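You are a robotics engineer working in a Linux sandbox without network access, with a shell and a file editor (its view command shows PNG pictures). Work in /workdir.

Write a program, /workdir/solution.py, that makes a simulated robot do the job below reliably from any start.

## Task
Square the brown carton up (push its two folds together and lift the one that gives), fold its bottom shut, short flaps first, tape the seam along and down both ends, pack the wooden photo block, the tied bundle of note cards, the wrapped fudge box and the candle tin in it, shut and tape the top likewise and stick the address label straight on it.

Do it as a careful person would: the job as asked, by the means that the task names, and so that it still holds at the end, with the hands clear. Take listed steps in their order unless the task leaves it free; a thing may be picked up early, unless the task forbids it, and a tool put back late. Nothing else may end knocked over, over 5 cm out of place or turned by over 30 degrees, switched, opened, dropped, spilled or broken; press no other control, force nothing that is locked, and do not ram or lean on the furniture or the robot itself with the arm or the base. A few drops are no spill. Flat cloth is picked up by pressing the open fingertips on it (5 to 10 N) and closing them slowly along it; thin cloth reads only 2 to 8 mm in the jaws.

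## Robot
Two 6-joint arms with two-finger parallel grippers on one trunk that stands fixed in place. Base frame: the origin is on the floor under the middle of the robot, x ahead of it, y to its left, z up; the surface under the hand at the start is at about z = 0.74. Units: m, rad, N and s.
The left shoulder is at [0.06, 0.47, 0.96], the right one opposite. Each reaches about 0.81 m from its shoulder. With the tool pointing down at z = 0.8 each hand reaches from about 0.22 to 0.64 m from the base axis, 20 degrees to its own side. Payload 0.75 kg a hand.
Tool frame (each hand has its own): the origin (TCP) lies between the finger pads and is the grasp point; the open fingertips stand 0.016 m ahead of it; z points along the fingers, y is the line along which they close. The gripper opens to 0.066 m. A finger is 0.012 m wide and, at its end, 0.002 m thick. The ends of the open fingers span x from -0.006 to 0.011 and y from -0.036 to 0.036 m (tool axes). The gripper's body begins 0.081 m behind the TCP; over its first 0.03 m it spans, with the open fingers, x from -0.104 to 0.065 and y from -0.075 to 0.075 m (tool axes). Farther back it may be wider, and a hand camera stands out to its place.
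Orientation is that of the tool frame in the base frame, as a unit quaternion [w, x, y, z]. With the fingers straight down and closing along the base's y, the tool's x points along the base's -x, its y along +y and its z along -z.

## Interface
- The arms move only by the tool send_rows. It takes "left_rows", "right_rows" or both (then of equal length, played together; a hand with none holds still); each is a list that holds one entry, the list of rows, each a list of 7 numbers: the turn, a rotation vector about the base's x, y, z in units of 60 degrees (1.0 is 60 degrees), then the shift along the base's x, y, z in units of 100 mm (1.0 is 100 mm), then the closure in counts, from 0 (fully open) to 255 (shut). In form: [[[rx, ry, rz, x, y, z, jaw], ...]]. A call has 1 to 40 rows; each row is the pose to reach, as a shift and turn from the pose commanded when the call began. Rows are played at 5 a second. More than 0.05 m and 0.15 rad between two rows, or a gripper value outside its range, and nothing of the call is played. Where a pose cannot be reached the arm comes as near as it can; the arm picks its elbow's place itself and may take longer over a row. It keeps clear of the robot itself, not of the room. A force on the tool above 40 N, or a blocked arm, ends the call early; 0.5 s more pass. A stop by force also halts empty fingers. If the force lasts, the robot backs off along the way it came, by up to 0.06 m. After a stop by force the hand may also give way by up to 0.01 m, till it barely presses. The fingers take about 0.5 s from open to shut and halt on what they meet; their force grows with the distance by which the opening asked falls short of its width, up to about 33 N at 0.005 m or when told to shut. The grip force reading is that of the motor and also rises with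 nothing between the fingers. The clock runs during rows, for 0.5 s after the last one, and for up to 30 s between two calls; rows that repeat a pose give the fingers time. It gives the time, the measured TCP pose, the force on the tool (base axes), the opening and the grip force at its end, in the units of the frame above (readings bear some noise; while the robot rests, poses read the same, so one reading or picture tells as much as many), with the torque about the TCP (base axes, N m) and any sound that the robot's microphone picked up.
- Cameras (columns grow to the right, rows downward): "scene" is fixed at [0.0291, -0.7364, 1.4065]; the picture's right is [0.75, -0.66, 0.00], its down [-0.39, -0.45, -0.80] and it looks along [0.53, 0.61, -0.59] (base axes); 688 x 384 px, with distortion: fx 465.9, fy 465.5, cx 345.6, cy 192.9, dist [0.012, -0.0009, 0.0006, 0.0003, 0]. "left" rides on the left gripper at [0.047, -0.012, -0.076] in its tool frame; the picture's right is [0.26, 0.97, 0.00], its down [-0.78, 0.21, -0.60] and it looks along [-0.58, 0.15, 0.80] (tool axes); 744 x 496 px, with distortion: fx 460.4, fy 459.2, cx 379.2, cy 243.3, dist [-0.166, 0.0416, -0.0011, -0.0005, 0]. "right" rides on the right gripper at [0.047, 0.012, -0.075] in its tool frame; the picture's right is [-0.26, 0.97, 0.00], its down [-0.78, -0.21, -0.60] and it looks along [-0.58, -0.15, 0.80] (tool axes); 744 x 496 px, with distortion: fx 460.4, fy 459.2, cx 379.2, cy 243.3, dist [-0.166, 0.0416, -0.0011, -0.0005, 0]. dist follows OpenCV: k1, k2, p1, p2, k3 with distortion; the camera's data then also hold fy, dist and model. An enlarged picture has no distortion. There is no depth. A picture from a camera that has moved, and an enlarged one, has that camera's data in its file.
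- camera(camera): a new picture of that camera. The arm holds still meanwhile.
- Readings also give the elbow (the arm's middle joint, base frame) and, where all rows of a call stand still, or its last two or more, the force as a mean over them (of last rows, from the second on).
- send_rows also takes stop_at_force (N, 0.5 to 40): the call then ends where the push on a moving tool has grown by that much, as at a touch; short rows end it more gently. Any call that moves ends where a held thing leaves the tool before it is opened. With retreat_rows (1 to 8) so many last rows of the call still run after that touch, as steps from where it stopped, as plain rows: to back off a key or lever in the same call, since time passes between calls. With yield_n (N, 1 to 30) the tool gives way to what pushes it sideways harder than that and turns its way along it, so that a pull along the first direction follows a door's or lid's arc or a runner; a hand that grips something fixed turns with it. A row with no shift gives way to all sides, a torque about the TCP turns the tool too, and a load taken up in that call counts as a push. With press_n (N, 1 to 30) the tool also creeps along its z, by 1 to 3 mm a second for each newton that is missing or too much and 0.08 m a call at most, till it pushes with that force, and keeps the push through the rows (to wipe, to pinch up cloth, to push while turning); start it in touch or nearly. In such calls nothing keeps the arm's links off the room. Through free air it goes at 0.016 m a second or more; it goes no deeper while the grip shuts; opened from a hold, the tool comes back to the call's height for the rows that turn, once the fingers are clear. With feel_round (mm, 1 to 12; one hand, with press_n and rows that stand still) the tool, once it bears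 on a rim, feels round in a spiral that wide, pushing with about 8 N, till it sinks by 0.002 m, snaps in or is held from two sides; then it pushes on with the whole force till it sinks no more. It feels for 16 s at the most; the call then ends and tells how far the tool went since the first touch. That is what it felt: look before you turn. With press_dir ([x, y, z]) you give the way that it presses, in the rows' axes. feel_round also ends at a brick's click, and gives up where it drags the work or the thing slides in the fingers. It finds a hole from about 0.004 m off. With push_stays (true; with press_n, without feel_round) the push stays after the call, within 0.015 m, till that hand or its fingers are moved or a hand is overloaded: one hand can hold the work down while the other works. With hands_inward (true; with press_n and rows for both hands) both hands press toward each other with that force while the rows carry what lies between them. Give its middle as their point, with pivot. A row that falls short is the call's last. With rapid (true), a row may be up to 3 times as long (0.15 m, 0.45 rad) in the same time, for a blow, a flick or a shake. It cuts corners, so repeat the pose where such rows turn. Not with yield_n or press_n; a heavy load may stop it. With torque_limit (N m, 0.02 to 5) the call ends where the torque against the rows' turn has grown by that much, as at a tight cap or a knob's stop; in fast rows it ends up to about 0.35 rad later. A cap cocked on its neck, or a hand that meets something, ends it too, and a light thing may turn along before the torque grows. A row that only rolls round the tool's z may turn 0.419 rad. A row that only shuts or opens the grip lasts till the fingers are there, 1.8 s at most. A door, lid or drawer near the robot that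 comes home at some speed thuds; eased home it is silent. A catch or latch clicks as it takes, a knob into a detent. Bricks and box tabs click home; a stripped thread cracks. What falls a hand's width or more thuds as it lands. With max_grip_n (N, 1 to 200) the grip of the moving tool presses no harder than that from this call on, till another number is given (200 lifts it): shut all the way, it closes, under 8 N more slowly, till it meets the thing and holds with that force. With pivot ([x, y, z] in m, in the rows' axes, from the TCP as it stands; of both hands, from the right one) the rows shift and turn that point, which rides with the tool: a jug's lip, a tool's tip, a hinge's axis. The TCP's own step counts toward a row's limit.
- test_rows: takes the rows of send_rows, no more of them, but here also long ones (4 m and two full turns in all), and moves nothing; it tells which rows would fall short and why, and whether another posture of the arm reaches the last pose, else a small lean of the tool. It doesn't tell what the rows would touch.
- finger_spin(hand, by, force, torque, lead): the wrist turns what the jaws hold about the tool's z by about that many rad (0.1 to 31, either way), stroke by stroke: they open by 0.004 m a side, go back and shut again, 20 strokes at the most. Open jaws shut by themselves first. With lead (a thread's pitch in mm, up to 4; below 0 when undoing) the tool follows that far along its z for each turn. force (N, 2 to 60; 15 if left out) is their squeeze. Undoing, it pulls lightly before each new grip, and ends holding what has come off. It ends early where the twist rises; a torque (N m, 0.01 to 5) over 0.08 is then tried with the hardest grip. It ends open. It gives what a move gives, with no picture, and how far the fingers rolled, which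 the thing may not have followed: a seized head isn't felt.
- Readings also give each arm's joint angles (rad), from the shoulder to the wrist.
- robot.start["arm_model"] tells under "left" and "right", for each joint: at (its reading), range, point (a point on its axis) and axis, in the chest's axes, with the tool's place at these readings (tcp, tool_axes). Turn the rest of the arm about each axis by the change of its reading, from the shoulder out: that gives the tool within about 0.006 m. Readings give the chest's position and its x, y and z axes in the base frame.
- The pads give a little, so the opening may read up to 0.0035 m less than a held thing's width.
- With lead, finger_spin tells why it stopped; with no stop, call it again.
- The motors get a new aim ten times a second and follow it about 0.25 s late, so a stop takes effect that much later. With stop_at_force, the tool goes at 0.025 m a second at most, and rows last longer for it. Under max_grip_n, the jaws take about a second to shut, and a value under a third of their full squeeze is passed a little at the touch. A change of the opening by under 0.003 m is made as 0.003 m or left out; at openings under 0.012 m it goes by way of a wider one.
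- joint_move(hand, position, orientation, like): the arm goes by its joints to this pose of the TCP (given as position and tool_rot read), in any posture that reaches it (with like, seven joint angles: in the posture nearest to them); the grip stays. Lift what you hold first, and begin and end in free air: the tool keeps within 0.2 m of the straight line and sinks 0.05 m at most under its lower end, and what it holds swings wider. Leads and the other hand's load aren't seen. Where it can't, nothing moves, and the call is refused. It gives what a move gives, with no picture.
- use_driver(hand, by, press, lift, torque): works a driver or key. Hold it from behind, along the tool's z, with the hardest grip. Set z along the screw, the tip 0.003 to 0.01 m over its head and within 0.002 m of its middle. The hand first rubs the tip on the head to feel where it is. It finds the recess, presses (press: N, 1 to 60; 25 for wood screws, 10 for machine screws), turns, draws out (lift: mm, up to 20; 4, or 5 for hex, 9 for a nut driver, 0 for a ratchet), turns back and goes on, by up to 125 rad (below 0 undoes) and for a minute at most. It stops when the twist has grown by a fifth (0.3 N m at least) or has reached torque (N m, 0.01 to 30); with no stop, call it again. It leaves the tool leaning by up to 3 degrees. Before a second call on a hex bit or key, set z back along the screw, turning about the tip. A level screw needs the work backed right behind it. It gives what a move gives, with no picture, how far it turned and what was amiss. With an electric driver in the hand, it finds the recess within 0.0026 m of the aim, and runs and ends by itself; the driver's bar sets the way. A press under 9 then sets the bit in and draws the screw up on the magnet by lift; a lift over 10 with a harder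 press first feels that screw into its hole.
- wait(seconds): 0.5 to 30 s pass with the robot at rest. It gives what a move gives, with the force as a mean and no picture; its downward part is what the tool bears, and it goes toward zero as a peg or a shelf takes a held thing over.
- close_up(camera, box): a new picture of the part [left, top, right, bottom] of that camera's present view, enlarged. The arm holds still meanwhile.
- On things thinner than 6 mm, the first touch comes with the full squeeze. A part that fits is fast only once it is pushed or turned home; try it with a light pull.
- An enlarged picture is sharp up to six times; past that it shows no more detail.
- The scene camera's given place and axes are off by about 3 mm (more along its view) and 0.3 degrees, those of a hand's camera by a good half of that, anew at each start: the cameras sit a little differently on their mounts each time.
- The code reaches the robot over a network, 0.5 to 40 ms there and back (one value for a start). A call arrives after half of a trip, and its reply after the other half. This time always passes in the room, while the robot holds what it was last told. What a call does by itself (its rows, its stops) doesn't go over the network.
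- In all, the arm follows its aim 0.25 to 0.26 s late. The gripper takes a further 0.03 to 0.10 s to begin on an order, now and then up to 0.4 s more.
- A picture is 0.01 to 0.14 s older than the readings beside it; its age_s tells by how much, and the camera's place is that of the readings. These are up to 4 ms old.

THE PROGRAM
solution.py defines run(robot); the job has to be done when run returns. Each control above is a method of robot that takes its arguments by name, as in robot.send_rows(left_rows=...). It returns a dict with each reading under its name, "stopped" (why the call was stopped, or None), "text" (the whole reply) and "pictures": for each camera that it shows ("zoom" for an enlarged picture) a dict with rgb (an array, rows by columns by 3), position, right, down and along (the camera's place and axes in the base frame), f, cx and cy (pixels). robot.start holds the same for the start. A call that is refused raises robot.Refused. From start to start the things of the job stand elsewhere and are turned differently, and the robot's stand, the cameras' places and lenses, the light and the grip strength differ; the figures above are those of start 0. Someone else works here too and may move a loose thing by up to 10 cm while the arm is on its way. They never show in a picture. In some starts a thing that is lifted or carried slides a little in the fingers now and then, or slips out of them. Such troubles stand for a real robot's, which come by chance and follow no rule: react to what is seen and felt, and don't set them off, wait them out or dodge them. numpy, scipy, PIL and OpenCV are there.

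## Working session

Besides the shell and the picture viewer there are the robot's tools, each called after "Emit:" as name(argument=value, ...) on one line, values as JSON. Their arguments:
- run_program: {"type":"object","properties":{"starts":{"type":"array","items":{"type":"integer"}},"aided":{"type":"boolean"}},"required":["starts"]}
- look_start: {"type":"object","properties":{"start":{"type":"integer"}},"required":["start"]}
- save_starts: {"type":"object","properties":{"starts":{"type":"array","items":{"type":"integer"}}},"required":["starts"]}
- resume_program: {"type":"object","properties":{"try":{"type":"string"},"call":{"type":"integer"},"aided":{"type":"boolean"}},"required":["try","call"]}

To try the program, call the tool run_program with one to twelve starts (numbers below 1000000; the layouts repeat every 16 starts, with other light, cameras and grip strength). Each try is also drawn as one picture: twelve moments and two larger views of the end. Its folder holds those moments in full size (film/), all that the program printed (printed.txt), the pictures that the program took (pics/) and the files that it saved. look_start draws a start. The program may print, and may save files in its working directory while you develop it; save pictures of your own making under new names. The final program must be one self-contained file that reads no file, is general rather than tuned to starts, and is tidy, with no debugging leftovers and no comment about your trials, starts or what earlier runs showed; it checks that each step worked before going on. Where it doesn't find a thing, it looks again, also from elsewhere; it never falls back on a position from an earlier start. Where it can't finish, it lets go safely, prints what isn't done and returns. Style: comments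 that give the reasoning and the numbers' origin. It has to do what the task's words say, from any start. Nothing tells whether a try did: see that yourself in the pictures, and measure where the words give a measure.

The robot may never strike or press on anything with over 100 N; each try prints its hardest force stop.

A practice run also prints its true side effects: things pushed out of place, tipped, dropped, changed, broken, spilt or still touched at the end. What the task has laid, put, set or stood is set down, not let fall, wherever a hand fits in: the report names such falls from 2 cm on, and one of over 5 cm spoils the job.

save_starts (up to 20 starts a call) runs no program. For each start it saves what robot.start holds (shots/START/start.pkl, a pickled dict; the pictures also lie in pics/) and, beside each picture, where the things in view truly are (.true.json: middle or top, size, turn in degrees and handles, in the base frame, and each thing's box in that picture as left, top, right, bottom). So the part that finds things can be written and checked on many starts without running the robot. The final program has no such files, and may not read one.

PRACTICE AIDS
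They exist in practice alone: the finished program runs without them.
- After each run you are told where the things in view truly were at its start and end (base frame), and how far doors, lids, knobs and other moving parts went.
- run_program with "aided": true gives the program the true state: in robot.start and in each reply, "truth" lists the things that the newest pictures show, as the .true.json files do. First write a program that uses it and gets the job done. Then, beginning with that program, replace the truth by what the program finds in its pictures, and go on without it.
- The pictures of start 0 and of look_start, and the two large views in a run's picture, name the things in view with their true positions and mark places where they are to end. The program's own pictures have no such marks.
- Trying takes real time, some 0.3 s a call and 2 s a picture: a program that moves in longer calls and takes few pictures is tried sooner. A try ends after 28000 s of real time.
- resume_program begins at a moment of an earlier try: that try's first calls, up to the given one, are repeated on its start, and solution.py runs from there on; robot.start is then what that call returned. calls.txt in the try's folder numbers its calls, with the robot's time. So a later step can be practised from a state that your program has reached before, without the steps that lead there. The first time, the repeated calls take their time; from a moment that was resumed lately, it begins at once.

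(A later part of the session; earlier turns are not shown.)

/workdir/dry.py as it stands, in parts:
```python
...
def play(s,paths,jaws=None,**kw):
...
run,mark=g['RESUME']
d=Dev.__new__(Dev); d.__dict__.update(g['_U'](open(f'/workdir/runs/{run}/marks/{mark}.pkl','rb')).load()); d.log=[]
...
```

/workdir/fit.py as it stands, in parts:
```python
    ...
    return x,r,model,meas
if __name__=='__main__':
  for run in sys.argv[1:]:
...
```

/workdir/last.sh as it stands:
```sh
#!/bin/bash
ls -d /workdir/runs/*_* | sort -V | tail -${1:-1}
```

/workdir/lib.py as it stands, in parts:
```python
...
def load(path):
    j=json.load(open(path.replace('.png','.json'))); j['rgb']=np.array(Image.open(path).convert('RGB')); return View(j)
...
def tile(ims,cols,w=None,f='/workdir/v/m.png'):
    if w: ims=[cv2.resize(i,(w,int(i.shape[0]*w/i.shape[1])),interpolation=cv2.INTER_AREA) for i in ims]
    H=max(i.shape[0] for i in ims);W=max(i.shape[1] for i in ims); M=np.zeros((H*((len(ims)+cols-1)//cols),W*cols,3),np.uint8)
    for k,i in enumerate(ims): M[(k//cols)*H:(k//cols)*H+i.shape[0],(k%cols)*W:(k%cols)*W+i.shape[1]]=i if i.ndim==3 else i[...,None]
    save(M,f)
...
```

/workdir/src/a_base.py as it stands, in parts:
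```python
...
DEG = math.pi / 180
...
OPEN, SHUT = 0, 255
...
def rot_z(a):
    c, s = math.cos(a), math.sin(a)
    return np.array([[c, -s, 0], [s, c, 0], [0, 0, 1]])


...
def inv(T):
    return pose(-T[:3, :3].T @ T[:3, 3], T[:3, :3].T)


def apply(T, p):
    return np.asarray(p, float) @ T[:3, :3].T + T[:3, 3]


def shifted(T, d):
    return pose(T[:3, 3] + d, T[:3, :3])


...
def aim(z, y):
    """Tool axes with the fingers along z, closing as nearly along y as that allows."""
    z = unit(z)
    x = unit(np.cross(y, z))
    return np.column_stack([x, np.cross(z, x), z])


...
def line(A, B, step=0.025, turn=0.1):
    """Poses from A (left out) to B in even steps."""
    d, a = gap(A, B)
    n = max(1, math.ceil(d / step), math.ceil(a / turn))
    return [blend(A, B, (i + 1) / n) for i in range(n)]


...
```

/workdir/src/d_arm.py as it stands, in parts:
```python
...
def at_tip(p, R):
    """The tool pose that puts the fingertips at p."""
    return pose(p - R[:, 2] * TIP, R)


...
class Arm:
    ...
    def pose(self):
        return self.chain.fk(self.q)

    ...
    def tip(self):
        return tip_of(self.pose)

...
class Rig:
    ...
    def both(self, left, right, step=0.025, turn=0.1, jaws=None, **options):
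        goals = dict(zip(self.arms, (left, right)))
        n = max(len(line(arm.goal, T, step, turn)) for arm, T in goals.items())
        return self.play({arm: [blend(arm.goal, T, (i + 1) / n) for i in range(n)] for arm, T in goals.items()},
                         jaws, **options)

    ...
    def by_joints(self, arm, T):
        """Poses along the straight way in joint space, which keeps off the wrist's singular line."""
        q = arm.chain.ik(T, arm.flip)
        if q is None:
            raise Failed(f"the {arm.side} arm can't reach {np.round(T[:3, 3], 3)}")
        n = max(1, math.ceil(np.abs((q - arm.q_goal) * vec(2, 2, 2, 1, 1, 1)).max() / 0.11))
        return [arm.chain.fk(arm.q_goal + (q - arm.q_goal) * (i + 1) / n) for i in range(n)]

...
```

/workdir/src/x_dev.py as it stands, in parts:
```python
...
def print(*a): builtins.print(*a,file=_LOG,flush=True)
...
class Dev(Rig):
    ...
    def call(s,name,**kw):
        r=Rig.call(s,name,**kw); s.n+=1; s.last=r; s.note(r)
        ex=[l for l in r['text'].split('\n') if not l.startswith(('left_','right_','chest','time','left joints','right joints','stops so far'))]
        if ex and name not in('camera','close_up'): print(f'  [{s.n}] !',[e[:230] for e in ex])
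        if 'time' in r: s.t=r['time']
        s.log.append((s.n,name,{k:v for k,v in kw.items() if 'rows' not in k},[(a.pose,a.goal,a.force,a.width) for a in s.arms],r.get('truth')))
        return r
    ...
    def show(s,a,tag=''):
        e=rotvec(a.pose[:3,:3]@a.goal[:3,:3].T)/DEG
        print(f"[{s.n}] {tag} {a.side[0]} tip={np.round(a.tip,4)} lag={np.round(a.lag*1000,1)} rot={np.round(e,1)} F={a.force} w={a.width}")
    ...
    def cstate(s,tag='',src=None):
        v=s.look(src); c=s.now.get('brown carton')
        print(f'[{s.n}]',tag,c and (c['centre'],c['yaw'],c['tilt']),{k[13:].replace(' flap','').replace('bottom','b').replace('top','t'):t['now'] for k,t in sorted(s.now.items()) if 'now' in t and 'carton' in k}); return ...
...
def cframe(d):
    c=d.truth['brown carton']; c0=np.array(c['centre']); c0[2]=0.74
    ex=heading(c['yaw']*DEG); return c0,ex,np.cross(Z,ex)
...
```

View /workdir/v/m.png

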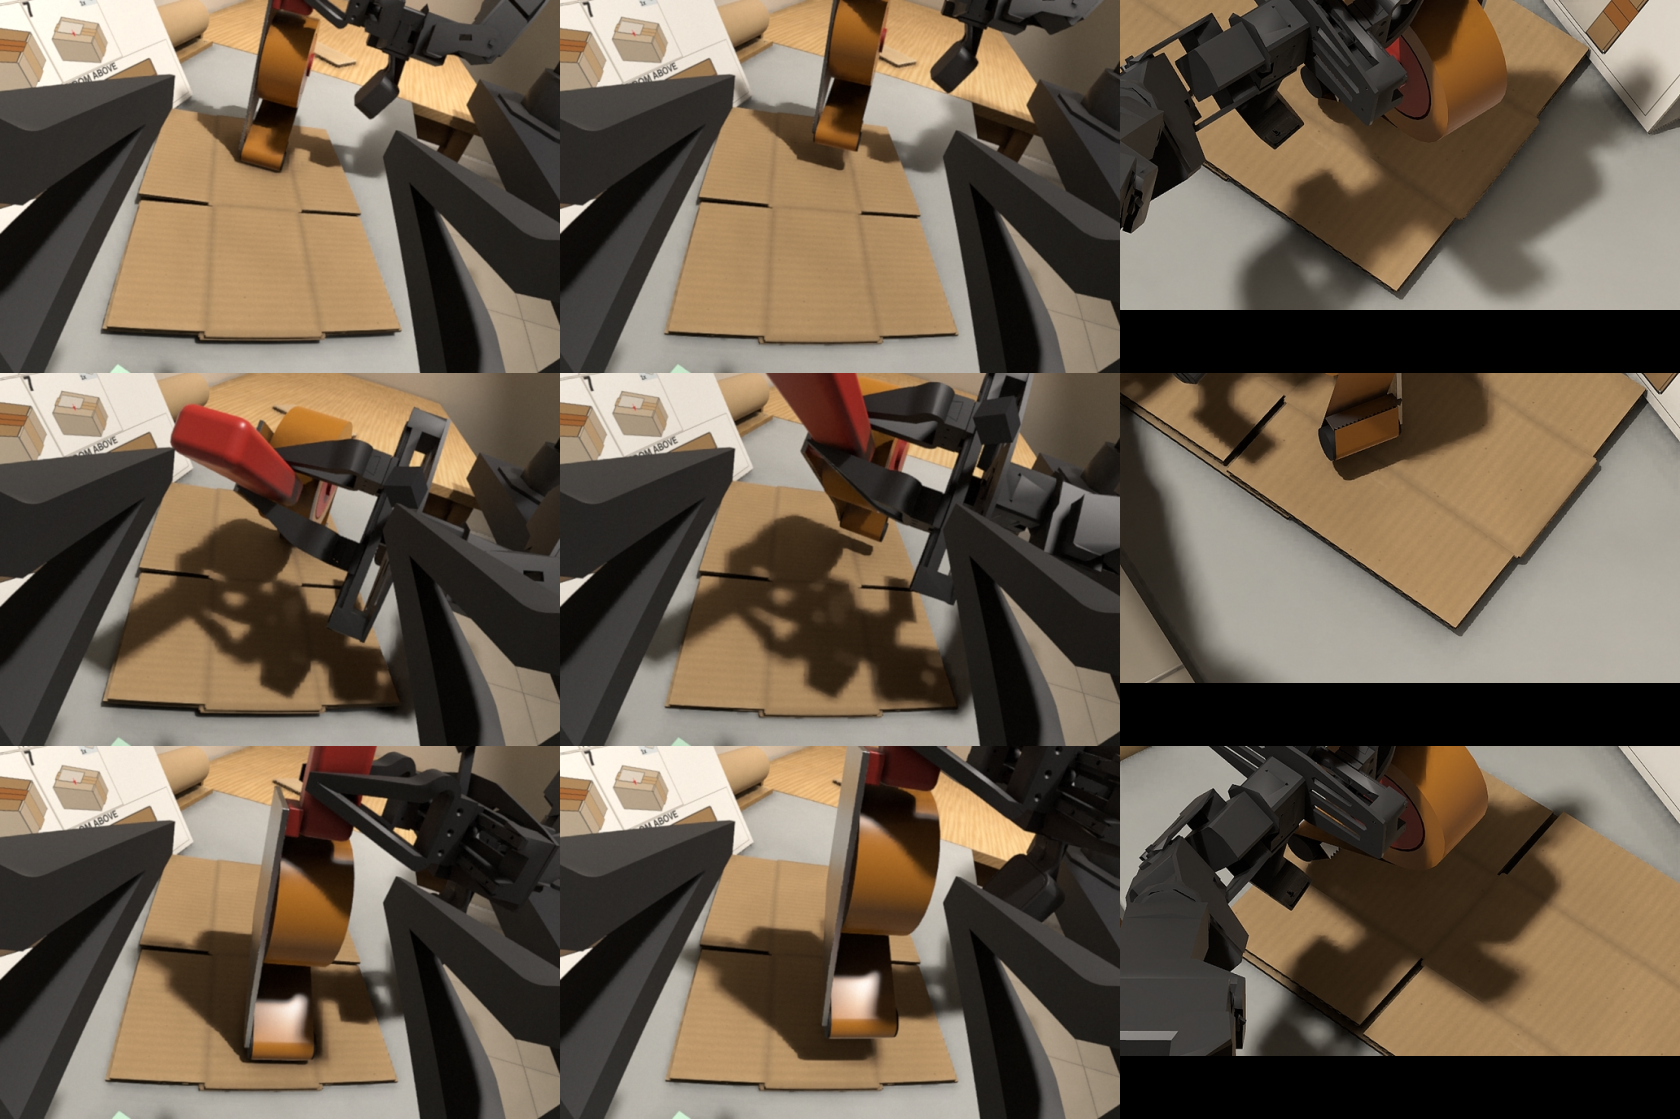

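```bash
cd /workdir; cat dry.py; cat mk.sh build.sh; cat src/e_calib.py | sed -n 1,200p
```

```text
# offline kinematic dry run of the current solution.py experiment
import runpy,os,sys,pickle,numpy as np,builtins
os.makedirs('/tmp/dry',exist_ok=True); os.chdir('/tmp/dry')
g={'__name__':'<run_path>'}; exec(compile(open('/workdir/solution.py').read(),'solution.py','exec'),g)
Dev=g['Dev']; worst={}
def play(s,paths,jaws=None,**kw):
    n=max(len(p) for p in paths.values())
    for a,p in paths.items():
        m=9
        for T in p:
            q0=a.q_goal; a.command(T); q=a.q_goal; mm=a.chain.margin(q-a.offset)
            if np.abs(q-q0).max()>0.45: builtins.print('  JUMP',a.side,np.round(q0,2),np.round(q,2))
            if mm<m: m,qm=mm,q
        if m<0.12: builtins.print(f'  line {where()} {a.side} margin {m:.2f} q={np.round(qm,2)}')
        a.q_read=a.q_goal-a.offset
        if jaws and a in jaws: a.jaw=jaws[a]; a.width=0.066*(1-jaws[a]/255)
    s.n+=1; return True
def where():
    f=sys._getframe(); 
    while f.f_back and f.f_code.co_name!='main': f=f.f_back
    return open('/workdir/solution.py').read().split('\n')[f.f_lineno-1].strip()[:70]
Dev.play=play
class Any(dict):
    def __missing__(s,k): return Any()
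Dev.call=lambda s,*a,**k:Any(); Dev.look=Dev.zoom=Dev.cstate=Dev.show=Dev.mark=Dev.settle=lambda s,*a,**k:None
for k in('szoom','gstate','touch'): g[k]=lambda *a,**k:None
g['print']=lambda *a:None
run,mark=g['RESUME']
d=Dev.__new__(Dev); d.__dict__.update(g['_U'](open(f'/workdir/runs/{run}/marks/{mark}.pkl','rb')).load()); d.log=[]
for a in d.arms: a.astray=False
for e in pickle.load(open(f'/workdir/runs/{run}/log.pkl','rb')):
    for t in e[4] or []: d.truth.setdefault(t['name'],t)
g['main'](d,d.left,d.right); builtins.print('dry ok')
#!/bin/bash
cd /workdir; cat gunlib.py $@ > /tmp/e.py; ./build.sh /tmp/e.py
#!/bin/bash
cd /workdir; cat src/[a-w]_*.py src/x_dev.py $1 > solution.py; python3 -c "compile(open('solution.py').read(),'s','exec')"


def skew(v):
    S = np.zeros(v.shape[:-1] + (3, 3))
    S[..., 0, 1], S[..., 0, 2], S[..., 1, 2] = -v[..., 2], v[..., 1], -v[..., 0]
    return S - np.swapaxes(S, -1, -2)


def nudged(T, d):
    """The pose T shifted by d[:3] and turned about its own origin by d[3:]."""
    return pose(T[:3, 3] + d[:3], rot(d[3:]) @ T[:3, :3])


def difference(A, B):
    return np.r_[A[:3, 3] - B[:3, 3], rotvec(A[:3, :3] @ B[:3, :3].T)]


def eye_pose(arm, eye, target, roll=0.0):
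    """The tool pose that puts the arm's camera at `eye`, looking at `target`, rolled from upright."""
    along = unit(np.subtract(target, eye))
    right = unit(np.cross(along, Z + 0.2 * X))
    return pose(eye, np.column_stack([right, np.cross(along, right), along]) @ rot_z(roll)) @ inv(arm.mount)


def feature_tracks(views):
    """Points of the room that show in three or more pictures: view, point and image ray of each sighting."""
    sift = cv2.SIFT_create(900, contrastThreshold=0.02)
    found = []
    for view in views:
        mask = None if view.arm is None else (~finger_mask(view, 12)).astype(np.uint8)
        keys, desc = sift.detectAndCompute(cv2.cvtColor(view.rgb, cv2.COLOR_RGB2GRAY), mask)
        if len(keys) < 10:
            found.append(None)
            continue
        # SIFT works on a doubled picture, which shifts its points by a quarter pixel.
        rays = view.rays(np.array([k.pt for k in keys]) - 0.25) @ view.T[:3, :3]
        found.append((rays[:, :2], np.sqrt(desc / desc.sum(1, keepdims=True))))
    links = []
    for i, j in itertools.combinations([k for k, f in enumerate(found) if f], 2):
        alike = found[i][1] @ found[j][1].T
        rows, best = np.arange(len(alike)), alike.argmax(1)
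        first, mutual = alike[rows, best], alike.argmax(0)[best] == rows
        alike[rows, best] = 0
        ok = np.flatnonzero(mutual & (1 - first < 0.55 * (1 - alike.max(1))))
        if len(ok) >= 16:
            inliers = cv2.findEssentialMat(found[i][0][ok], found[j][0][best[ok]], np.eye(3), cv2.USAC_ACCURATE,
                                           0.999, 1 / 460)[1]
            if inliers is not None and inliers.sum() >= 14:
                links += [(first[a], (i, a), (j, best[a])) for a in ok[inliers.ravel() > 0]]
    track = {}
    for _, a, b in sorted(links, reverse=True):
        A, B = track.setdefault(a, dict([a])), track.setdefault(b, dict([b]))
        if A is not B and not A.keys() & B.keys():
            A.update(B)
            track.update({item: A for item in B.items()})
    tracks = sorted({id(t): t for t in track.values() if len(t) >= 3}.values(), key=len, reverse=True)[:1200]
    seen = [(i, n, found[i][0][a]) for n, t in enumerate(tracks) for i, a in t.items()]
    return [np.array(column) for column in zip(*seen)] if seen else [np.zeros(0, int)] * 3


def finger_mask(view, grow):
    """Where the hand's own fingers are in its camera's picture."""
    mask = np.zeros((view.h, view.w), np.uint8)
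    for side in (1, -1):
        corners = [(x * s, side * (view.width / 2 + y), TIP - back)
                   for back, x, out in FINGER for s in (1, -1) for y in (0, out)]
        c = apply(inv(view.arm.mount), corners)
        # Draw the finger as a cloud of points, as a part of it lies behind the camera.
        pairs = np.array(list(itertools.combinations(c, 2)))
        s = np.linspace(0, 1, 12)[:, None, None]
        cloud = (pairs[:, 0] * s + pairs[:, 1] * (1 - s)).reshape(-1, 3)
        uv = view.project(cloud[cloud[:, 2] > 0.015], np.eye(4))
        cv2.fillConvexPoly(mask, cv2.convexHull(np.clip(uv, -3000, 3000).astype(np.int32)), 1)
    return cv2.dilate(mask, np.ones((2 * grow + 1,) * 2, np.uint8)) > 0


# A finger in sections: distance behind its tip, half width along the tool's x, thickness along y.
FINGER = [(0.0, 0.006, 0.002), (0.068, 0.028, 0.028), (0.09, 0.02, 0.03)]

# Prior spread of the unknowns: an arm's joint offsets (the rolls carry most of the stated 2 to 6 degrees), its
# camera's seat (shift, turn), the same for the other arm, and the scene camera.
ARM_SPREAD = np.r_[0.007, 0.007, 0.007, 0.04, 0.02, 0.07, [0.0015] * 3, [0.003] * 3]
SPREAD = np.r_[ARM_SPREAD, ARM_SPREAD, [0.003] * 3, [0.005] * 3]


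def bundle_adjust(rig, views):
    """Find the joint offsets and camera seats under which all pictures agree on where the room's features are."""
    cam, point, ray = feature_tracks(views)
    if len(cam) < 500:
        raise Failed("too few features to calibrate on")
    n, m = len(views), point.max() + 1

    def predicted(x):
        poses = []
        for view in views:
            if view.arm is None:
                poses.append(nudged(view.given, x[24:]))
            else:
                own = x[12 * rig.arms.index(view.arm):][:12]
                poses.append(view.arm.chain.fk(view.q_read + own[:6]) @ view.arm.mount @ pose(own[6:9], rot(own[9:])))
        return np.array(poses)

    x = np.zeros(30)
    T = predicted(x)
    # First guess for the points: nearest to all their rays, drawn a little toward the back of the table.
    d = np.einsum("nij,nj->ni", T[cam, :3, :3], np.c_[ray, np.ones(len(ray))])
    across = np.eye(3) - d[:, :, None] * d[:, None, :] / (d * d).sum(1)[:, None, None]
    A, b = np.tile(1e-3 * np.eye(3), (m, 1, 1)), np.tile(1e-3 * vec(0.65, -0.2, 0.85), (m, 1))
    np.add.at(A, point, across)
    np.add.at(b, point, np.einsum("nij,nj->ni", across, T[cam, :3, 3]))
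    P = np.linalg.solve(A, b[..., None])[..., 0]
    focal = np.minimum([view.K[0, 0] for view in views], 1200)[cam]
    # Each picture may stray from the model by the noise of its readings.
    stray = np.ravel([[5e-4] * 3 + [15e-4] * 3 if view.arm else [1e-4] * 6 for view in views])
    for scale in [40, 30, 20, 14, 10, 7, 5, 3, 2, 1.5] + [1.0] * 10:
        R, w = T[cam, :3, :3], P[point] - T[cam, :3, 3]
        c = np.einsum("nji,nj->ni", R, w)
        depth = np.maximum(c[:, 2:], 0.05)
        miss = (c[:, :2] / depth - ray) * focal[:, None]
        size = np.linalg.norm(miss, axis=1)
        weight = (1 / (1 + (size / scale) ** 2) / max(0.6, scale / 2) ** 2)[:, None, None]
        D = np.concatenate([np.tile(np.eye(2), (len(c), 1, 1)), -(c[:, :2] / depth)[..., None]], 2)
        Jp = (D * (focal[:, None] / depth)[..., None]) @ R.transpose(0, 2, 1)
        Jc = np.concatenate([-Jp, Jp @ skew(w)], 2)
        Wc, Wp = weight * Jc.transpose(0, 2, 1), weight * Jp.transpose(0, 2, 1)
        U, V, W = np.zeros((n, 6, 6)), np.tile(400 * np.eye(3), (m, 1, 1)), np.zeros((n, 6, m, 3))
        gc, gp = np.zeros((n, 6)), np.zeros((m, 3))
        np.add.at(U, cam, Wc @ Jc)
        np.add.at(V, point, Wp @ Jp)
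        np.add.at(gc, cam, (Wc @ miss[..., None])[..., 0])
        np.add.at(gp, point, (Wp @ miss[..., None])[..., 0])
        W[cam, :, point] = Wc @ Jp
        V = np.linalg.inv(V)
        WV, W = np.einsum("cinj,njk->cink", W, V, optimize=True).reshape(6 * n, -1), W.reshape(6 * n, -1)

        def strays(x):
            return np.ravel([difference(a, b) for a, b in zip(T, predicted(x))]) / stray

        e = strays(x)
        J = np.c_[np.diag(1 / stray), np.transpose([(strays(x + 1e-5 * u) - e) / 1e-5 for u in np.eye(30)])]
        H = block_diag(block_diag(*U) - WV @ W.T, np.diag(SPREAD ** -2)) + J.T @ J
        step = -np.linalg.solve(H, np.r_[gc.ravel() - WV @ gp.ravel(), x / SPREAD ** 2] + J.T @ e)
        P -= np.einsum("nij,nj->ni", V, gp + (W.T @ step[:6 * n]).reshape(m, 3))
        T = np.array([nudged(a, s) for a, s in zip(T, step[:6 * n].reshape(n, 6))])
        x += step[6 * n:]
    good = np.bincount(cam[size < 1.5], minlength=n)
    return x, T, good, P[np.bincount(point[size < 1.0], minlength=m) >= 4]


def adopt(rig, views, x, poses):
    for arm, own in zip(rig.arms, x[:24].reshape(2, 12)):
        arm.offset, arm.mount = own[:6], arm.mount @ pose(own[6:9], rot(own[9:]))
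        arm.goal, arm.q_goal = arm.pose, arm.q
    for view, T in zip(views, poses):
        view.T = T
        if view.arm is None:
            rig.scene_fix = T @ inv(view.given)


DOWN = aim(-Z, Y)
PARK = {"left": pose((0.27, 0.38, 1.06), DOWN), "right": pose((0.27, -0.58, 1.06), DOWN)}

# Camera places (x, y, z, roll in degrees) for looking at the back of the table, where the leaflet gives features.
# They turn every joint both ways, which tells the offsets apart, and keep the hand above z = 0.92 and before
# x = 0.55, clear of all that stands on the table.
CALIBRATION_EYES = {
    "left": [(0.35, 0.3, 1.0, 120), (0.4, 0.3, 1.2, 60), (0.4, 0.2, 1.2, -60), (0.4, -0.1, 1.1, 0),
             (0.25, 0, 1.0, -120), (0.25, 0.3, 1.0, -120), (0.35, -0.1, 1.0, 120)],
    "right": [(0.35, 0, 1.1, 0), (0.3, -0.2, 1.2, 0), (0.25, -0.1, 1.1, -60), (0.25, -0.4, 1.0, 120),
              (0.4, -0.1, 1.2, -120), (0.3, -0.6, 1.1, 60), (0.35, -0.5, 1.0, -120)]}


def park(rig, *arms):
    for arm in arms:
        rig.swing(arm, PARK[arm.side])


def calibrate(rig):
    """The readings are off by a constant angle at each joint. Returns the pictures taken and the points seen."""
    views = []
    park(rig, rig.right)
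    for arm in rig.arms:
        for x, y, z, roll in CALIBRATION_EYES[arm.side]:
            rig.swing(arm, eye_pose(arm, vec(x, y, z), vec(0.6, -0.2, 0.8), roll * DEG))
            views.append(rig.look(arm))
        park(rig, arm)
    scene = rig.look(None)
    views.append(scene)
    for y in (-0.33, -0.13):
        middle = np.clip(scene.project(vec(0.7, y, 0.86)), (115, 64), (scene.w - 115, scene.h - 64))
        views.append(rig.zoom(None, np.r_[middle - (115, 64), middle + (115, 64)]))
    x, poses, good, points = bundle_adjust(rig, views)
    adopt(rig, views, x, poses)
    return views, points, x, good
```

```bash
cd /workdir; cat > e8.py <<'EOF'
RESUME=('019_start11','calib')
def walls(d):
    c0,ex,ey=cframe(d); F=pose(c0,np.column_stack([ex,ey,Z]))
    print('    ',{k[13:]:np.round(apply(inv(F),t['centre'])*1e3,1).tolist() for k,t in d.now.items() if 'wall' in k})
def main(d,L,R):
    d.cstate('start'); c0,ex,ey=cframe(d); walls(d)
    P=lambda x,y,z:c0+ex*x+ey*y+Z*z
    def RL(a): return aim(ex*math.sin(a*DEG)-Z*math.cos(a*DEG),-ex)
    def RR(a): return aim(-ex*math.sin(a*DEG)-Z*math.cos(a*DEG),-ex)
    d.play({L:d.by_joints(L,at_tip(P(-0.112,0,0.07),RL(36))),R:d.by_joints(R,at_tip(P(0.252,0,0.07),RR(35)))},{L:SHUT,R:SHUT})
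    d.both(at_tip(P(-0.112,0,0.002),RL(36)),at_tip(P(0.252,0,0.002),RR(35)),step=0.012); d.show(L); d.show(R)
    for x,z,xl in ((0.240,0.002,-0.102),(0.232,0.003,-0.096),(0.226,0.006,-0.092),(0.222,0.012,-0.09),(0.22,0.02,-0.09)):
        d.both(at_tip(P(xl,0,0.0),RL(36)),at_tip(P(x,0,z),RR(35)),step=0.004)
        print('L',np.round([(L.tip-c0)@ex,L.tip[2]-.74],4),L.force@ex,L.force[2],'R',np.round([(R.tip-c0)@ex,R.tip[2]-.74],4),R.force@ex,R.force[2]); d.cstate()
    B=lambda th,r:P(0.1+r*math.cos(th*DEG),0,r*math.sin(th*DEG))
    th0=10
    for th in (20,40,60,75,85,92):
        n=max(2,(th-th0)//4); ths=np.linspace(th0,th,n+1)[1:]; th0=th
        d.play({L:[at_tip(P(-0.094,0,0.0),RL(36+8*min(1,t/60))) for t in ths],R:[at_tip(B(t,0.124),RR(35)) for t in ths]})
        print('L',np.round([(L.tip-c0)@ex,L.tip[2]-.74],4),L.force@ex,L.force[2],'R',np.round([(R.tip-c0)@ex,R.tip[2]-.74],4),R.force@ex,R.force[2]); d.cstate(th); walls(d)
    d.mark('pushed')
    d.play({R:[at_tip(B(t,0.124),RR(35)) for t in np.arange(88,40,-4)]}); d.cstate('back'); walls(d)
    d.both(shifted(L.goal,-ex*0.02+Z*0.08),shifted(R.goal,ex*0.03+Z*0.1)); d.cstate('free'); walls(d)
    d.call('wait',seconds=10); d.cstate('10 s')
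    d.mark('squared')
EOF
./mk.sh e8.py; python3 dry.py
```

```text
dry ok
```

Emit:
resume_program(try="019_start11", call=34, aided=true)

```text
start 11: the program ran to its end; ended at 76 s after 31 calls; force stops 0; side effects: none; picture: runs/029_start11/film.png
truly, at the start (base frame, m): brown carton middle [0.48, -0.063, 0.742], turned -69.0 degrees; wooden photo block middle [0.357, 0.183, 0.752], turned -88.0 degrees; brown carton inside top [0.441, -0.078, 0.813], turned -69.0 degrees; tied bundle of note cards middle [0.498, 0.123, 0.75], turned -100.0 degrees; wrapped fudge box middle [0.344, 0.267, 0.757], turned 54.0 degrees; candle tin middle [0.491, 0.306, 0.757], turned -110.0 degrees; address label middle [0.602, 0.214, 0.815], turned -98.0 degrees; brown carton left bottom flap middle [0.395, -0.064, 0.748], turned to 0.0 degrees (shut 90.0, open 0.0); brown carton front bottom flap middle [0.402, -0.093, 0.742], turned to 0.0 degrees (shut 90.0, open 0.0); brown carton left wall middle [0.469, -0.035, 0.748], turned to 2.0 degrees (shut 90.0, open 0.0); label feeder middle [0.628, 0.21, 0.777], turned -98.0 degrees; brown carton back bottom flap middle [0.452, -0.224, 0.751], turned to 0.0 degrees (shut 90.0, open 0.0); brown carton back wall middle [0.53, -0.194, 0.751], turned to 178.0 degrees (shut 90.0, open 0.0); brown carton left top flap middle [0.544, -0.007, 0.748], turned to 0.0 degrees (shut 90.0, open 0.0); brown carton front top flap middle [0.559, -0.034, 0.742], turned to 0.0 degrees (shut 90.0, open 0.0)
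truly, at the end (base frame, m): brown carton middle [0.485, -0.076, 0.742], turned -72.0 degrees; wooden photo block middle [0.357, 0.183, 0.752], turned -88.0 degrees; brown carton inside top [0.445, -0.089, 0.813], turned -72.0 degrees; tied bundle of note cards middle [0.498, 0.123, 0.75], turned -100.0 degrees; wrapped fudge box middle [0.344, 0.267, 0.757], turned 54.0 degrees; candle tin middle [0.491, 0.306, 0.757], turned -110.0 degrees; address label middle [0.602, 0.214, 0.815], turned -98.0 degrees; brown carton left wall middle [0.476, -0.047, 0.748], turned to 2.0 degrees (shut 90.0, open 0.0); brown carton left bottom flap middle [0.4, -0.072, 0.748], turned to 0.0 degrees (shut 90.0, open 0.0); brown carton left top flap middle [0.552, -0.022, 0.748], turned to 0.0 degrees (shut 90.0, open 0.0); brown carton front bottom flap middle [0.406, -0.102, 0.742], turned to 0.0 degrees (shut 90.0, open 0.0); brown carton front top flap middle [0.565, -0.05, 0.742], turned to 0.0 degrees (shut 90.0, open 0.0); brown carton right wall middle [0.539, -0.238, 0.744], turned to 2.0 degrees (shut 90.0, open 0.0); brown carton back wall middle [0.529, -0.209, 0.751], turned to 178.0 degrees (shut 90.0, open 0.0); red tape gun middle [0.474, -0.4, 0.769], turned 25.0 degrees; brown carton right top flap middle [0.614, -0.213, 0.744], turned to -0.0 degrees (shut 90.0, open 0.0)
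truly, parts that move: brown carton left bottom flap turns from 90 (shut) to 0 (open) degrees: 0 at the start, 0 to 0 on the way, 0 at the end; brown carton front bottom flap turns from 90 (shut) to 0 (open) degrees: 0 at the start, 0 to 0 on the way, 0 at the end; brown carton left wall turns from 90 (shut) to 0 (open) degrees: 2 at the start, 2 to 2 on the way, 2 at the end; brown carton back bottom flap turns from 90 (shut) to 0 (open) degrees: 0 at the start, 0 to 0 on the way, 0 at the end; brown carton back wall turns from 90 (shut) to 0 (open) degrees: 178 at the start, 178 to 178 on the way, 178 at the end; brown carton left top flap turns from 90 (shut) to 0 (open) degrees: 0 at the start, 0 to 0 on the way, 0 at the end; brown carton front top flap turns from 90 (shut) to 0 (open) degrees: 0 at the start, 0 to 0 on the way, 0 at the end; brown carton right bottom flap turns from 90 (shut) to 0 (open) degrees: -0 at the start, -0 to -0 on the way, -0 at the end
```

```bash
cd /workdir; cat $(./last.sh)/out.txt
```

```text
[35] start ([0.48, -0.063, 0.742], -69.0, 0) {}
     {}
[37]  l tip=[0.4404 0.0415 0.7447] lag=[ 0.4 -0.1  2.7] rot=[ 0.1 -0.3  0.3] F=[-2.9  2.5  2.8] w=0.0
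[37]  r tip=[ 0.5773 -0.2948  0.7595] lag=[ 6.6  3.3 17.5] rot=[ 0.5 -1.6 -0.2] F=[-9.9 -0.6 15.5] w=0.0
L [-0.1035  0.0013] -6.03632057244523 3.3 R [0.2501 0.019 ] 4.445586332041146 7.9
[39]  ([0.48, -0.063, 0.742], -69.0, 0) {'back wall': 178.0, 'front b': 0.0, 'front t': 0.0, 'left b': 0.0, 'left t': 0.0, 'left wall': 2.0, 'right b': -0.0, 'right t': -0.0}
L [-0.0976  0.0013] -6.5672522650761005 3.8 R [0.2425 0.0168] 3.964643776578675 5.9
[41]  ([0.482, -0.068, 0.742], -70.0, 0) {'back t': 0.0, 'back wall': 178.0, 'front t': 0.0, 'left b': 0.0, 'left t': 0.0, 'left wall': 2.0, 'right b': -0.0, 'right t': -0.0}
L [-0.0933  0.0013] -7.9968394680893535 6.6 R [0.2391 0.0171] 4.934060998030406 4.4
[43]  ([0.483, -0.073, 0.742], -70.0, 0) {'back b': 0.0, 'back t': 0.0, 'back wall': 178.0, 'left b': 0.0, 'left t': 0.0, 'left wall': 2.0, 'right b': -0.0, 'right t': -0.0}
L [-0.0919  0.0014] -8.772008493714855 5.8 R [0.2289 0.0175] 3.756243238538574 0.7
[45]  ([0.484, -0.074, 0.742], -70.0, 0) {'back b': 0.0, 'back t': 0.0, 'back wall': 178.0, 'left b': 0.0, 'left t': 0.0, 'left wall': 2.0, 'right b': -0.0, 'right t': -0.0}
L [-0.0913  0.0014] -7.925165878180294 5.1 R [0.2242 0.0193] 2.2294133977076527 -2.5
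[47]  ([0.484, -0.075, 0.742], -71.0, 0) {'back b': 0.0, 'back t': 0.0, 'back wall': 178.0, 'left b': 0.0, 'left t': 0.0, 'left wall': 2.0, 'right b': -0.0, 'right t': -0.0}
L [-0.0932  0.0012] 5.5412256747688895 -2.5 R [0.2177 0.038 ] 0.2481219281625791 -2.8
[49] 20 ([0.485, -0.076, 0.742], -72.0, 0) {'back b': 0.0, 'back t': 0.0, 'back wall': 178.0, 'left b': 0.0, 'left t': 0.0, 'left wall': 2.0, 'right b': -0.0, 'right t': -0.0}
     {'left wall': [-30.4, 0.4, 8.0], 'back wall': [140.1, 0.7, 11.0]}
L [-0.0932  0.0017] 4.148387145549877 -2.4 R [0.196  0.0768] 1.8899942643838812 -2.8
[51] 40 ([0.485, -0.076, 0.742], -72.0, 0) {'back b': 0.0, 'back t': 0.0, 'back wall': 178.0, 'front b': 0.0, 'left b': 0.0, 'left t': 0.0, 'left wall': 2.0, 'right b': -0.0, 'right t': -0.0}
     {'left wall': [-30.4, 0.4, 8.0], 'back wall': [140.1, 0.7, 11.0]}
L [-0.0935  0.0025] 2.7130915896892547 0.3 R [0.1621 0.1052] 1.1714346076138595 -1.1
[53] 60 ([0.485, -0.076, 0.742], -72.0, 0) {'back b': 0.0, 'back t': 0.0, 'back wall': 178.0, 'front b': 0.0, 'left b': 0.0, 'left t': 0.0, 'left wall': 2.0, 'right b': -0.0, 'right t': -0.0}
     {'left wall': [-30.4, 0.4, 8.0], 'back wall': [140.1, 0.7, 11.0]}
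L [-0.0937  0.0023] 1.894553658582433 0.2 R [0.1329 0.115 ] 0.504687845691659 -1.1
[55] 75 ([0.485, -0.076, 0.742], -72.0, 0) {'back b': 0.0, 'back t': 0.0, 'back wall': 178.0, 'front b': 0.0, 'front t': 0.0, 'left b': 0.0, 'left t': 0.0, 'left wall': 2.0, 'right t': -0.0}
     {'left wall': [-30.4, 0.4, 8.0], 'back wall': [140.1, 0.7, 11.0]}
L [-0.0939  0.0022] 2.562212299344344 0.4 R [0.1109 0.1196] 0.27460285491089825 -1.5
[57] 85 ([0.485, -0.076, 0.742], -72.0, 0) {'back b': 0.0, 'back t': 0.0, 'back wall': 178.0, 'front b': 0.0, 'front t': 0.0, 'left b': 0.0, 'left t': 0.0, 'left wall': 2.0, 'right t': -0.0}
     {'left wall': [-30.4, 0.4, 8.0], 'back wall': [140.1, 0.7, 11.0]}
L [-0.0943  0.0021] 0.8751472999623012 0.5 R [0.0955 0.1202] -0.4327771759734916 -2.1
[59] 92 ([0.485, -0.076, 0.742], -72.0, 0) {'back b': 0.0, 'back t': 0.0, 'back wall': 178.0, 'front b': 0.0, 'front t': 0.0, 'left b': 0.0, 'left t': 0.0, 'left wall': 2.0, 'right b': -0.0}
     {'left wall': [-30.4, 0.4, 8.0], 'back wall': [140.1, 0.7, 11.0]}
== mark pushed call 59
[61] back ([0.485, -0.076, 0.742], -72.0, 0) {'back b': 0.0, 'back t': 0.0, 'back wall': 178.0, 'front b': 0.0, 'left b': 0.0, 'left t': 0.0, 'left wall': 2.0, 'right b': -0.0, 'right t': -0.0}
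     {'left wall': [-30.4, 0.4, 8.0], 'back wall': [140.1, 0.7, 11.0]}
[63] free ([0.485, -0.076, 0.742], -72.0, 0) {'back t': 0.0, 'back wall': 178.0, 'front b': 0.0, 'front t': 0.0, 'left b': 0.0, 'left t': 0.0, 'left wall': 2.0, 'right t': -0.0}
     {'left wall': [-30.4, 0.4, 8.0], 'back wall': [140.1, 0.7, 11.0]}
[65] 10 s ([0.485, -0.076, 0.742], -72.0, 0) {'back t': 0.0, 'back wall': 178.0, 'front b': 0.0, 'front t': 0.0, 'left b': 0.0, 'left t': 0.0, 'left wall': 2.0, 'right t': -0.0}
== mark squared call 65
```

```bash
cd /workdir; ls shots/0 shots/0/pics; python3 - <<'EOF'
import json,glob
seen={}
for f in glob.glob('shots/3/pics/*.true.json'):
    for t in json.load(open(f)): seen[t['name']]=t
for k,t in seen.items(): print(json.dumps(t)[:330])
EOF
```

```text
shots/0:
pics
start.pkl

shots/0/pics:
000_left.json
000_left.png
000_left.true.json
000_right.json
000_right.png
000_right.true.json
000_scene.json
000_scene.png
000_scene.true.jsonTraceback (most recent call last):
  File "<stdin>", line 4, in <module>
TypeError: string indices must be integers, not 'str'
```

```bash
cd /workdir; cat > layouts.py <<'EOF'
from lib import *
def truth(n):
    seen={}
    for f in glob.glob(f'/workdir/shots/{n}/pics/*.true.json'):
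        j=json.load(open(f)); j=j if isinstance(j,list) else [v for v in j.values() if isinstance(v,list)][0]
        for t in j: seen[t['name']]=t
    return seen
if __name__=='__main__':
    ims=[]; names={}
    for n in range(16):
        T=truth(n); im=np.full((300,470,3),255,np.uint8); S=400
        px=lambda p:(int((0.45-p[1])*S),int((0.9-p[0])*S))
        for x in np.arange(0.2,0.9,0.1): cv2.line(im,px((x,0.45)),px((x,-0.75)),(225,225,225))
        for y in np.arange(-0.7,0.45,0.1): cv2.line(im,px((0.15,y)),px((0.9,y)),(225,225,225) if abs(y)>.01 else (150,150,255))
        def rect(F,a,b,c,d,col): cv2.polylines(im,[np.array([px(apply(F,(x,y,0))) for x,y in((a,c),(b,c),(b,d),(a,d))])],True,col,1,cv2.LINE_AA)
        for k,t in T.items():
            names[k]=t
            if k.startswith('brown carton '): continue
            c=t.get('centre') or t.get('top'); F=pose(c,rot_z(t.get('yaw',0)*DEG))
            if k=='brown carton': rect(F,-.1,.24,-.118,.118,(150,90,0)); rect(F,-.1,.24,-.048,.048,(150,90,0))
            elif k=='red tape gun':
                rect(F,-.152,-.019,-.027,-.005,(255,0,0)); cv2.circle(im,px(apply(F,(.04,.012,0))),int(.0535*S),(255,0,0)); cv2.circle(im,px(apply(F,(.1455,-.0475,0))),5,(0,0,0))
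            else:
                s=t['size']; rect(F,-s[0]/2,s[0]/2,-s[1]/2,s[1]/2,(0,120,0)); cv2.putText(im,k.split()[-1][:5],px(c),0,0.3,(0,0,0))
        cv2.putText(im,str(n),(5,20),0,0.6,(0,0,0),2); cv2.rectangle(im,(0,0),(469,299),(0,0,0)); ims.append(im)
    tile(ims,4)
    for k,t in names.items():
        if 'flap' not in k: print(json.dumps(t)[:260])
EOF
python3 layouts.py
```

```text
{"name": "brown carton", "centre": [0.412, -0.117, 0.742], "size": [0.2, 0.096, 0.004], "yaw": -108.0, "tilt": 0, "foot_top_z": [0.74, 0.743], "box": [56, 39, 62, 48]}
{"name": "wooden photo block", "centre": [0.334, 0.068, 0.752], "size": [0.054, 0.076, 0.024], "yaw": -99.0, "tilt": 0, "foot_top_z": [0.74, 0.764], "box": [247, 28, 344, 144]}
{"name": "brown carton inside", "top": [0.372, -0.103, 0.813], "size": [0.188, 0.128], "yaw": -108.0}
{"name": "tied bundle of note cards", "centre": [0.471, 0.064, 0.75], "size": [0.052, 0.074, 0.02], "yaw": -57.0, "tilt": 0, "foot_top_z": [0.74, 0.76], "box": [217, 176, 298, 259]}
{"name": "wrapped fudge box", "centre": [0.403, 0.172, 0.757], "size": [0.05, 0.068, 0.034], "yaw": 76.0, "tilt": 0, "foot_top_z": [0.74, 0.774], "box": [344, 145, 431, 240]}
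{"name": "candle tin", "centre": [0.489, 0.232, 0.757], "size": [0.052, 0.052, 0.035], "yaw": 77.0, "tilt": 0, "foot_top_z": [0.74, 0.775], "box": [389, 251, 440, 308]}
{"name": "address label", "centre": [0.593, 0.147, 0.815], "size": [0.076, 0.114, 0.0], "yaw": -115.0, "tilt": 0, "foot_top_z": [0.814, 0.816], "box": [244, 318, 370, 409]}
{"name": "brown carton back wall", "centre": [0.368, -0.249, 0.751], "moves": "turns", "axis": [-0.95, 0.31, 0.0], "pivot": [0.337, -0.344, 0.749], "now": 178.0, "shut_open": [90.0, 0.0], "box": [-11, 1, 63, 126]}
{"name": "brown carton right wall", "centre": [0.358, -0.278, 0.744], "moves": "turns", "axis": [-0.95, 0.31, 0.0], "pivot": [0.38, -0.212, 0.743], "now": 2.0, "shut_open": [90.0, 0.0]}
{"name": "brown carton left wall", "centre": [0.421, -0.088, 0.748], "moves": "turns", "axis": [-0.95, 0.31, 0.0], "pivot": [0.399, -0.154, 0.749], "now": 2.0, "shut_open": [90.0, 0.0], "box": [32, 40, 159, 123]}
{"name": "label feeder", "centre": [0.593, 0.198, 0.777], "size": [0.12, 0.118, 0.075], "yaw": -53.0, "tilt": 0, "foot_top_z": [0.74, 0.815], "box": [155, 189, 352, 376]}
{"name": "carton leaflet", "centre": [0.725, -0.278, 0.873], "size": [0.42, 0.193, 0.265], "yaw": -91.0, "tilt": 0, "foot_top_z": [0.74, 1.005], "box": [-13, 286, 225, 518]}
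```

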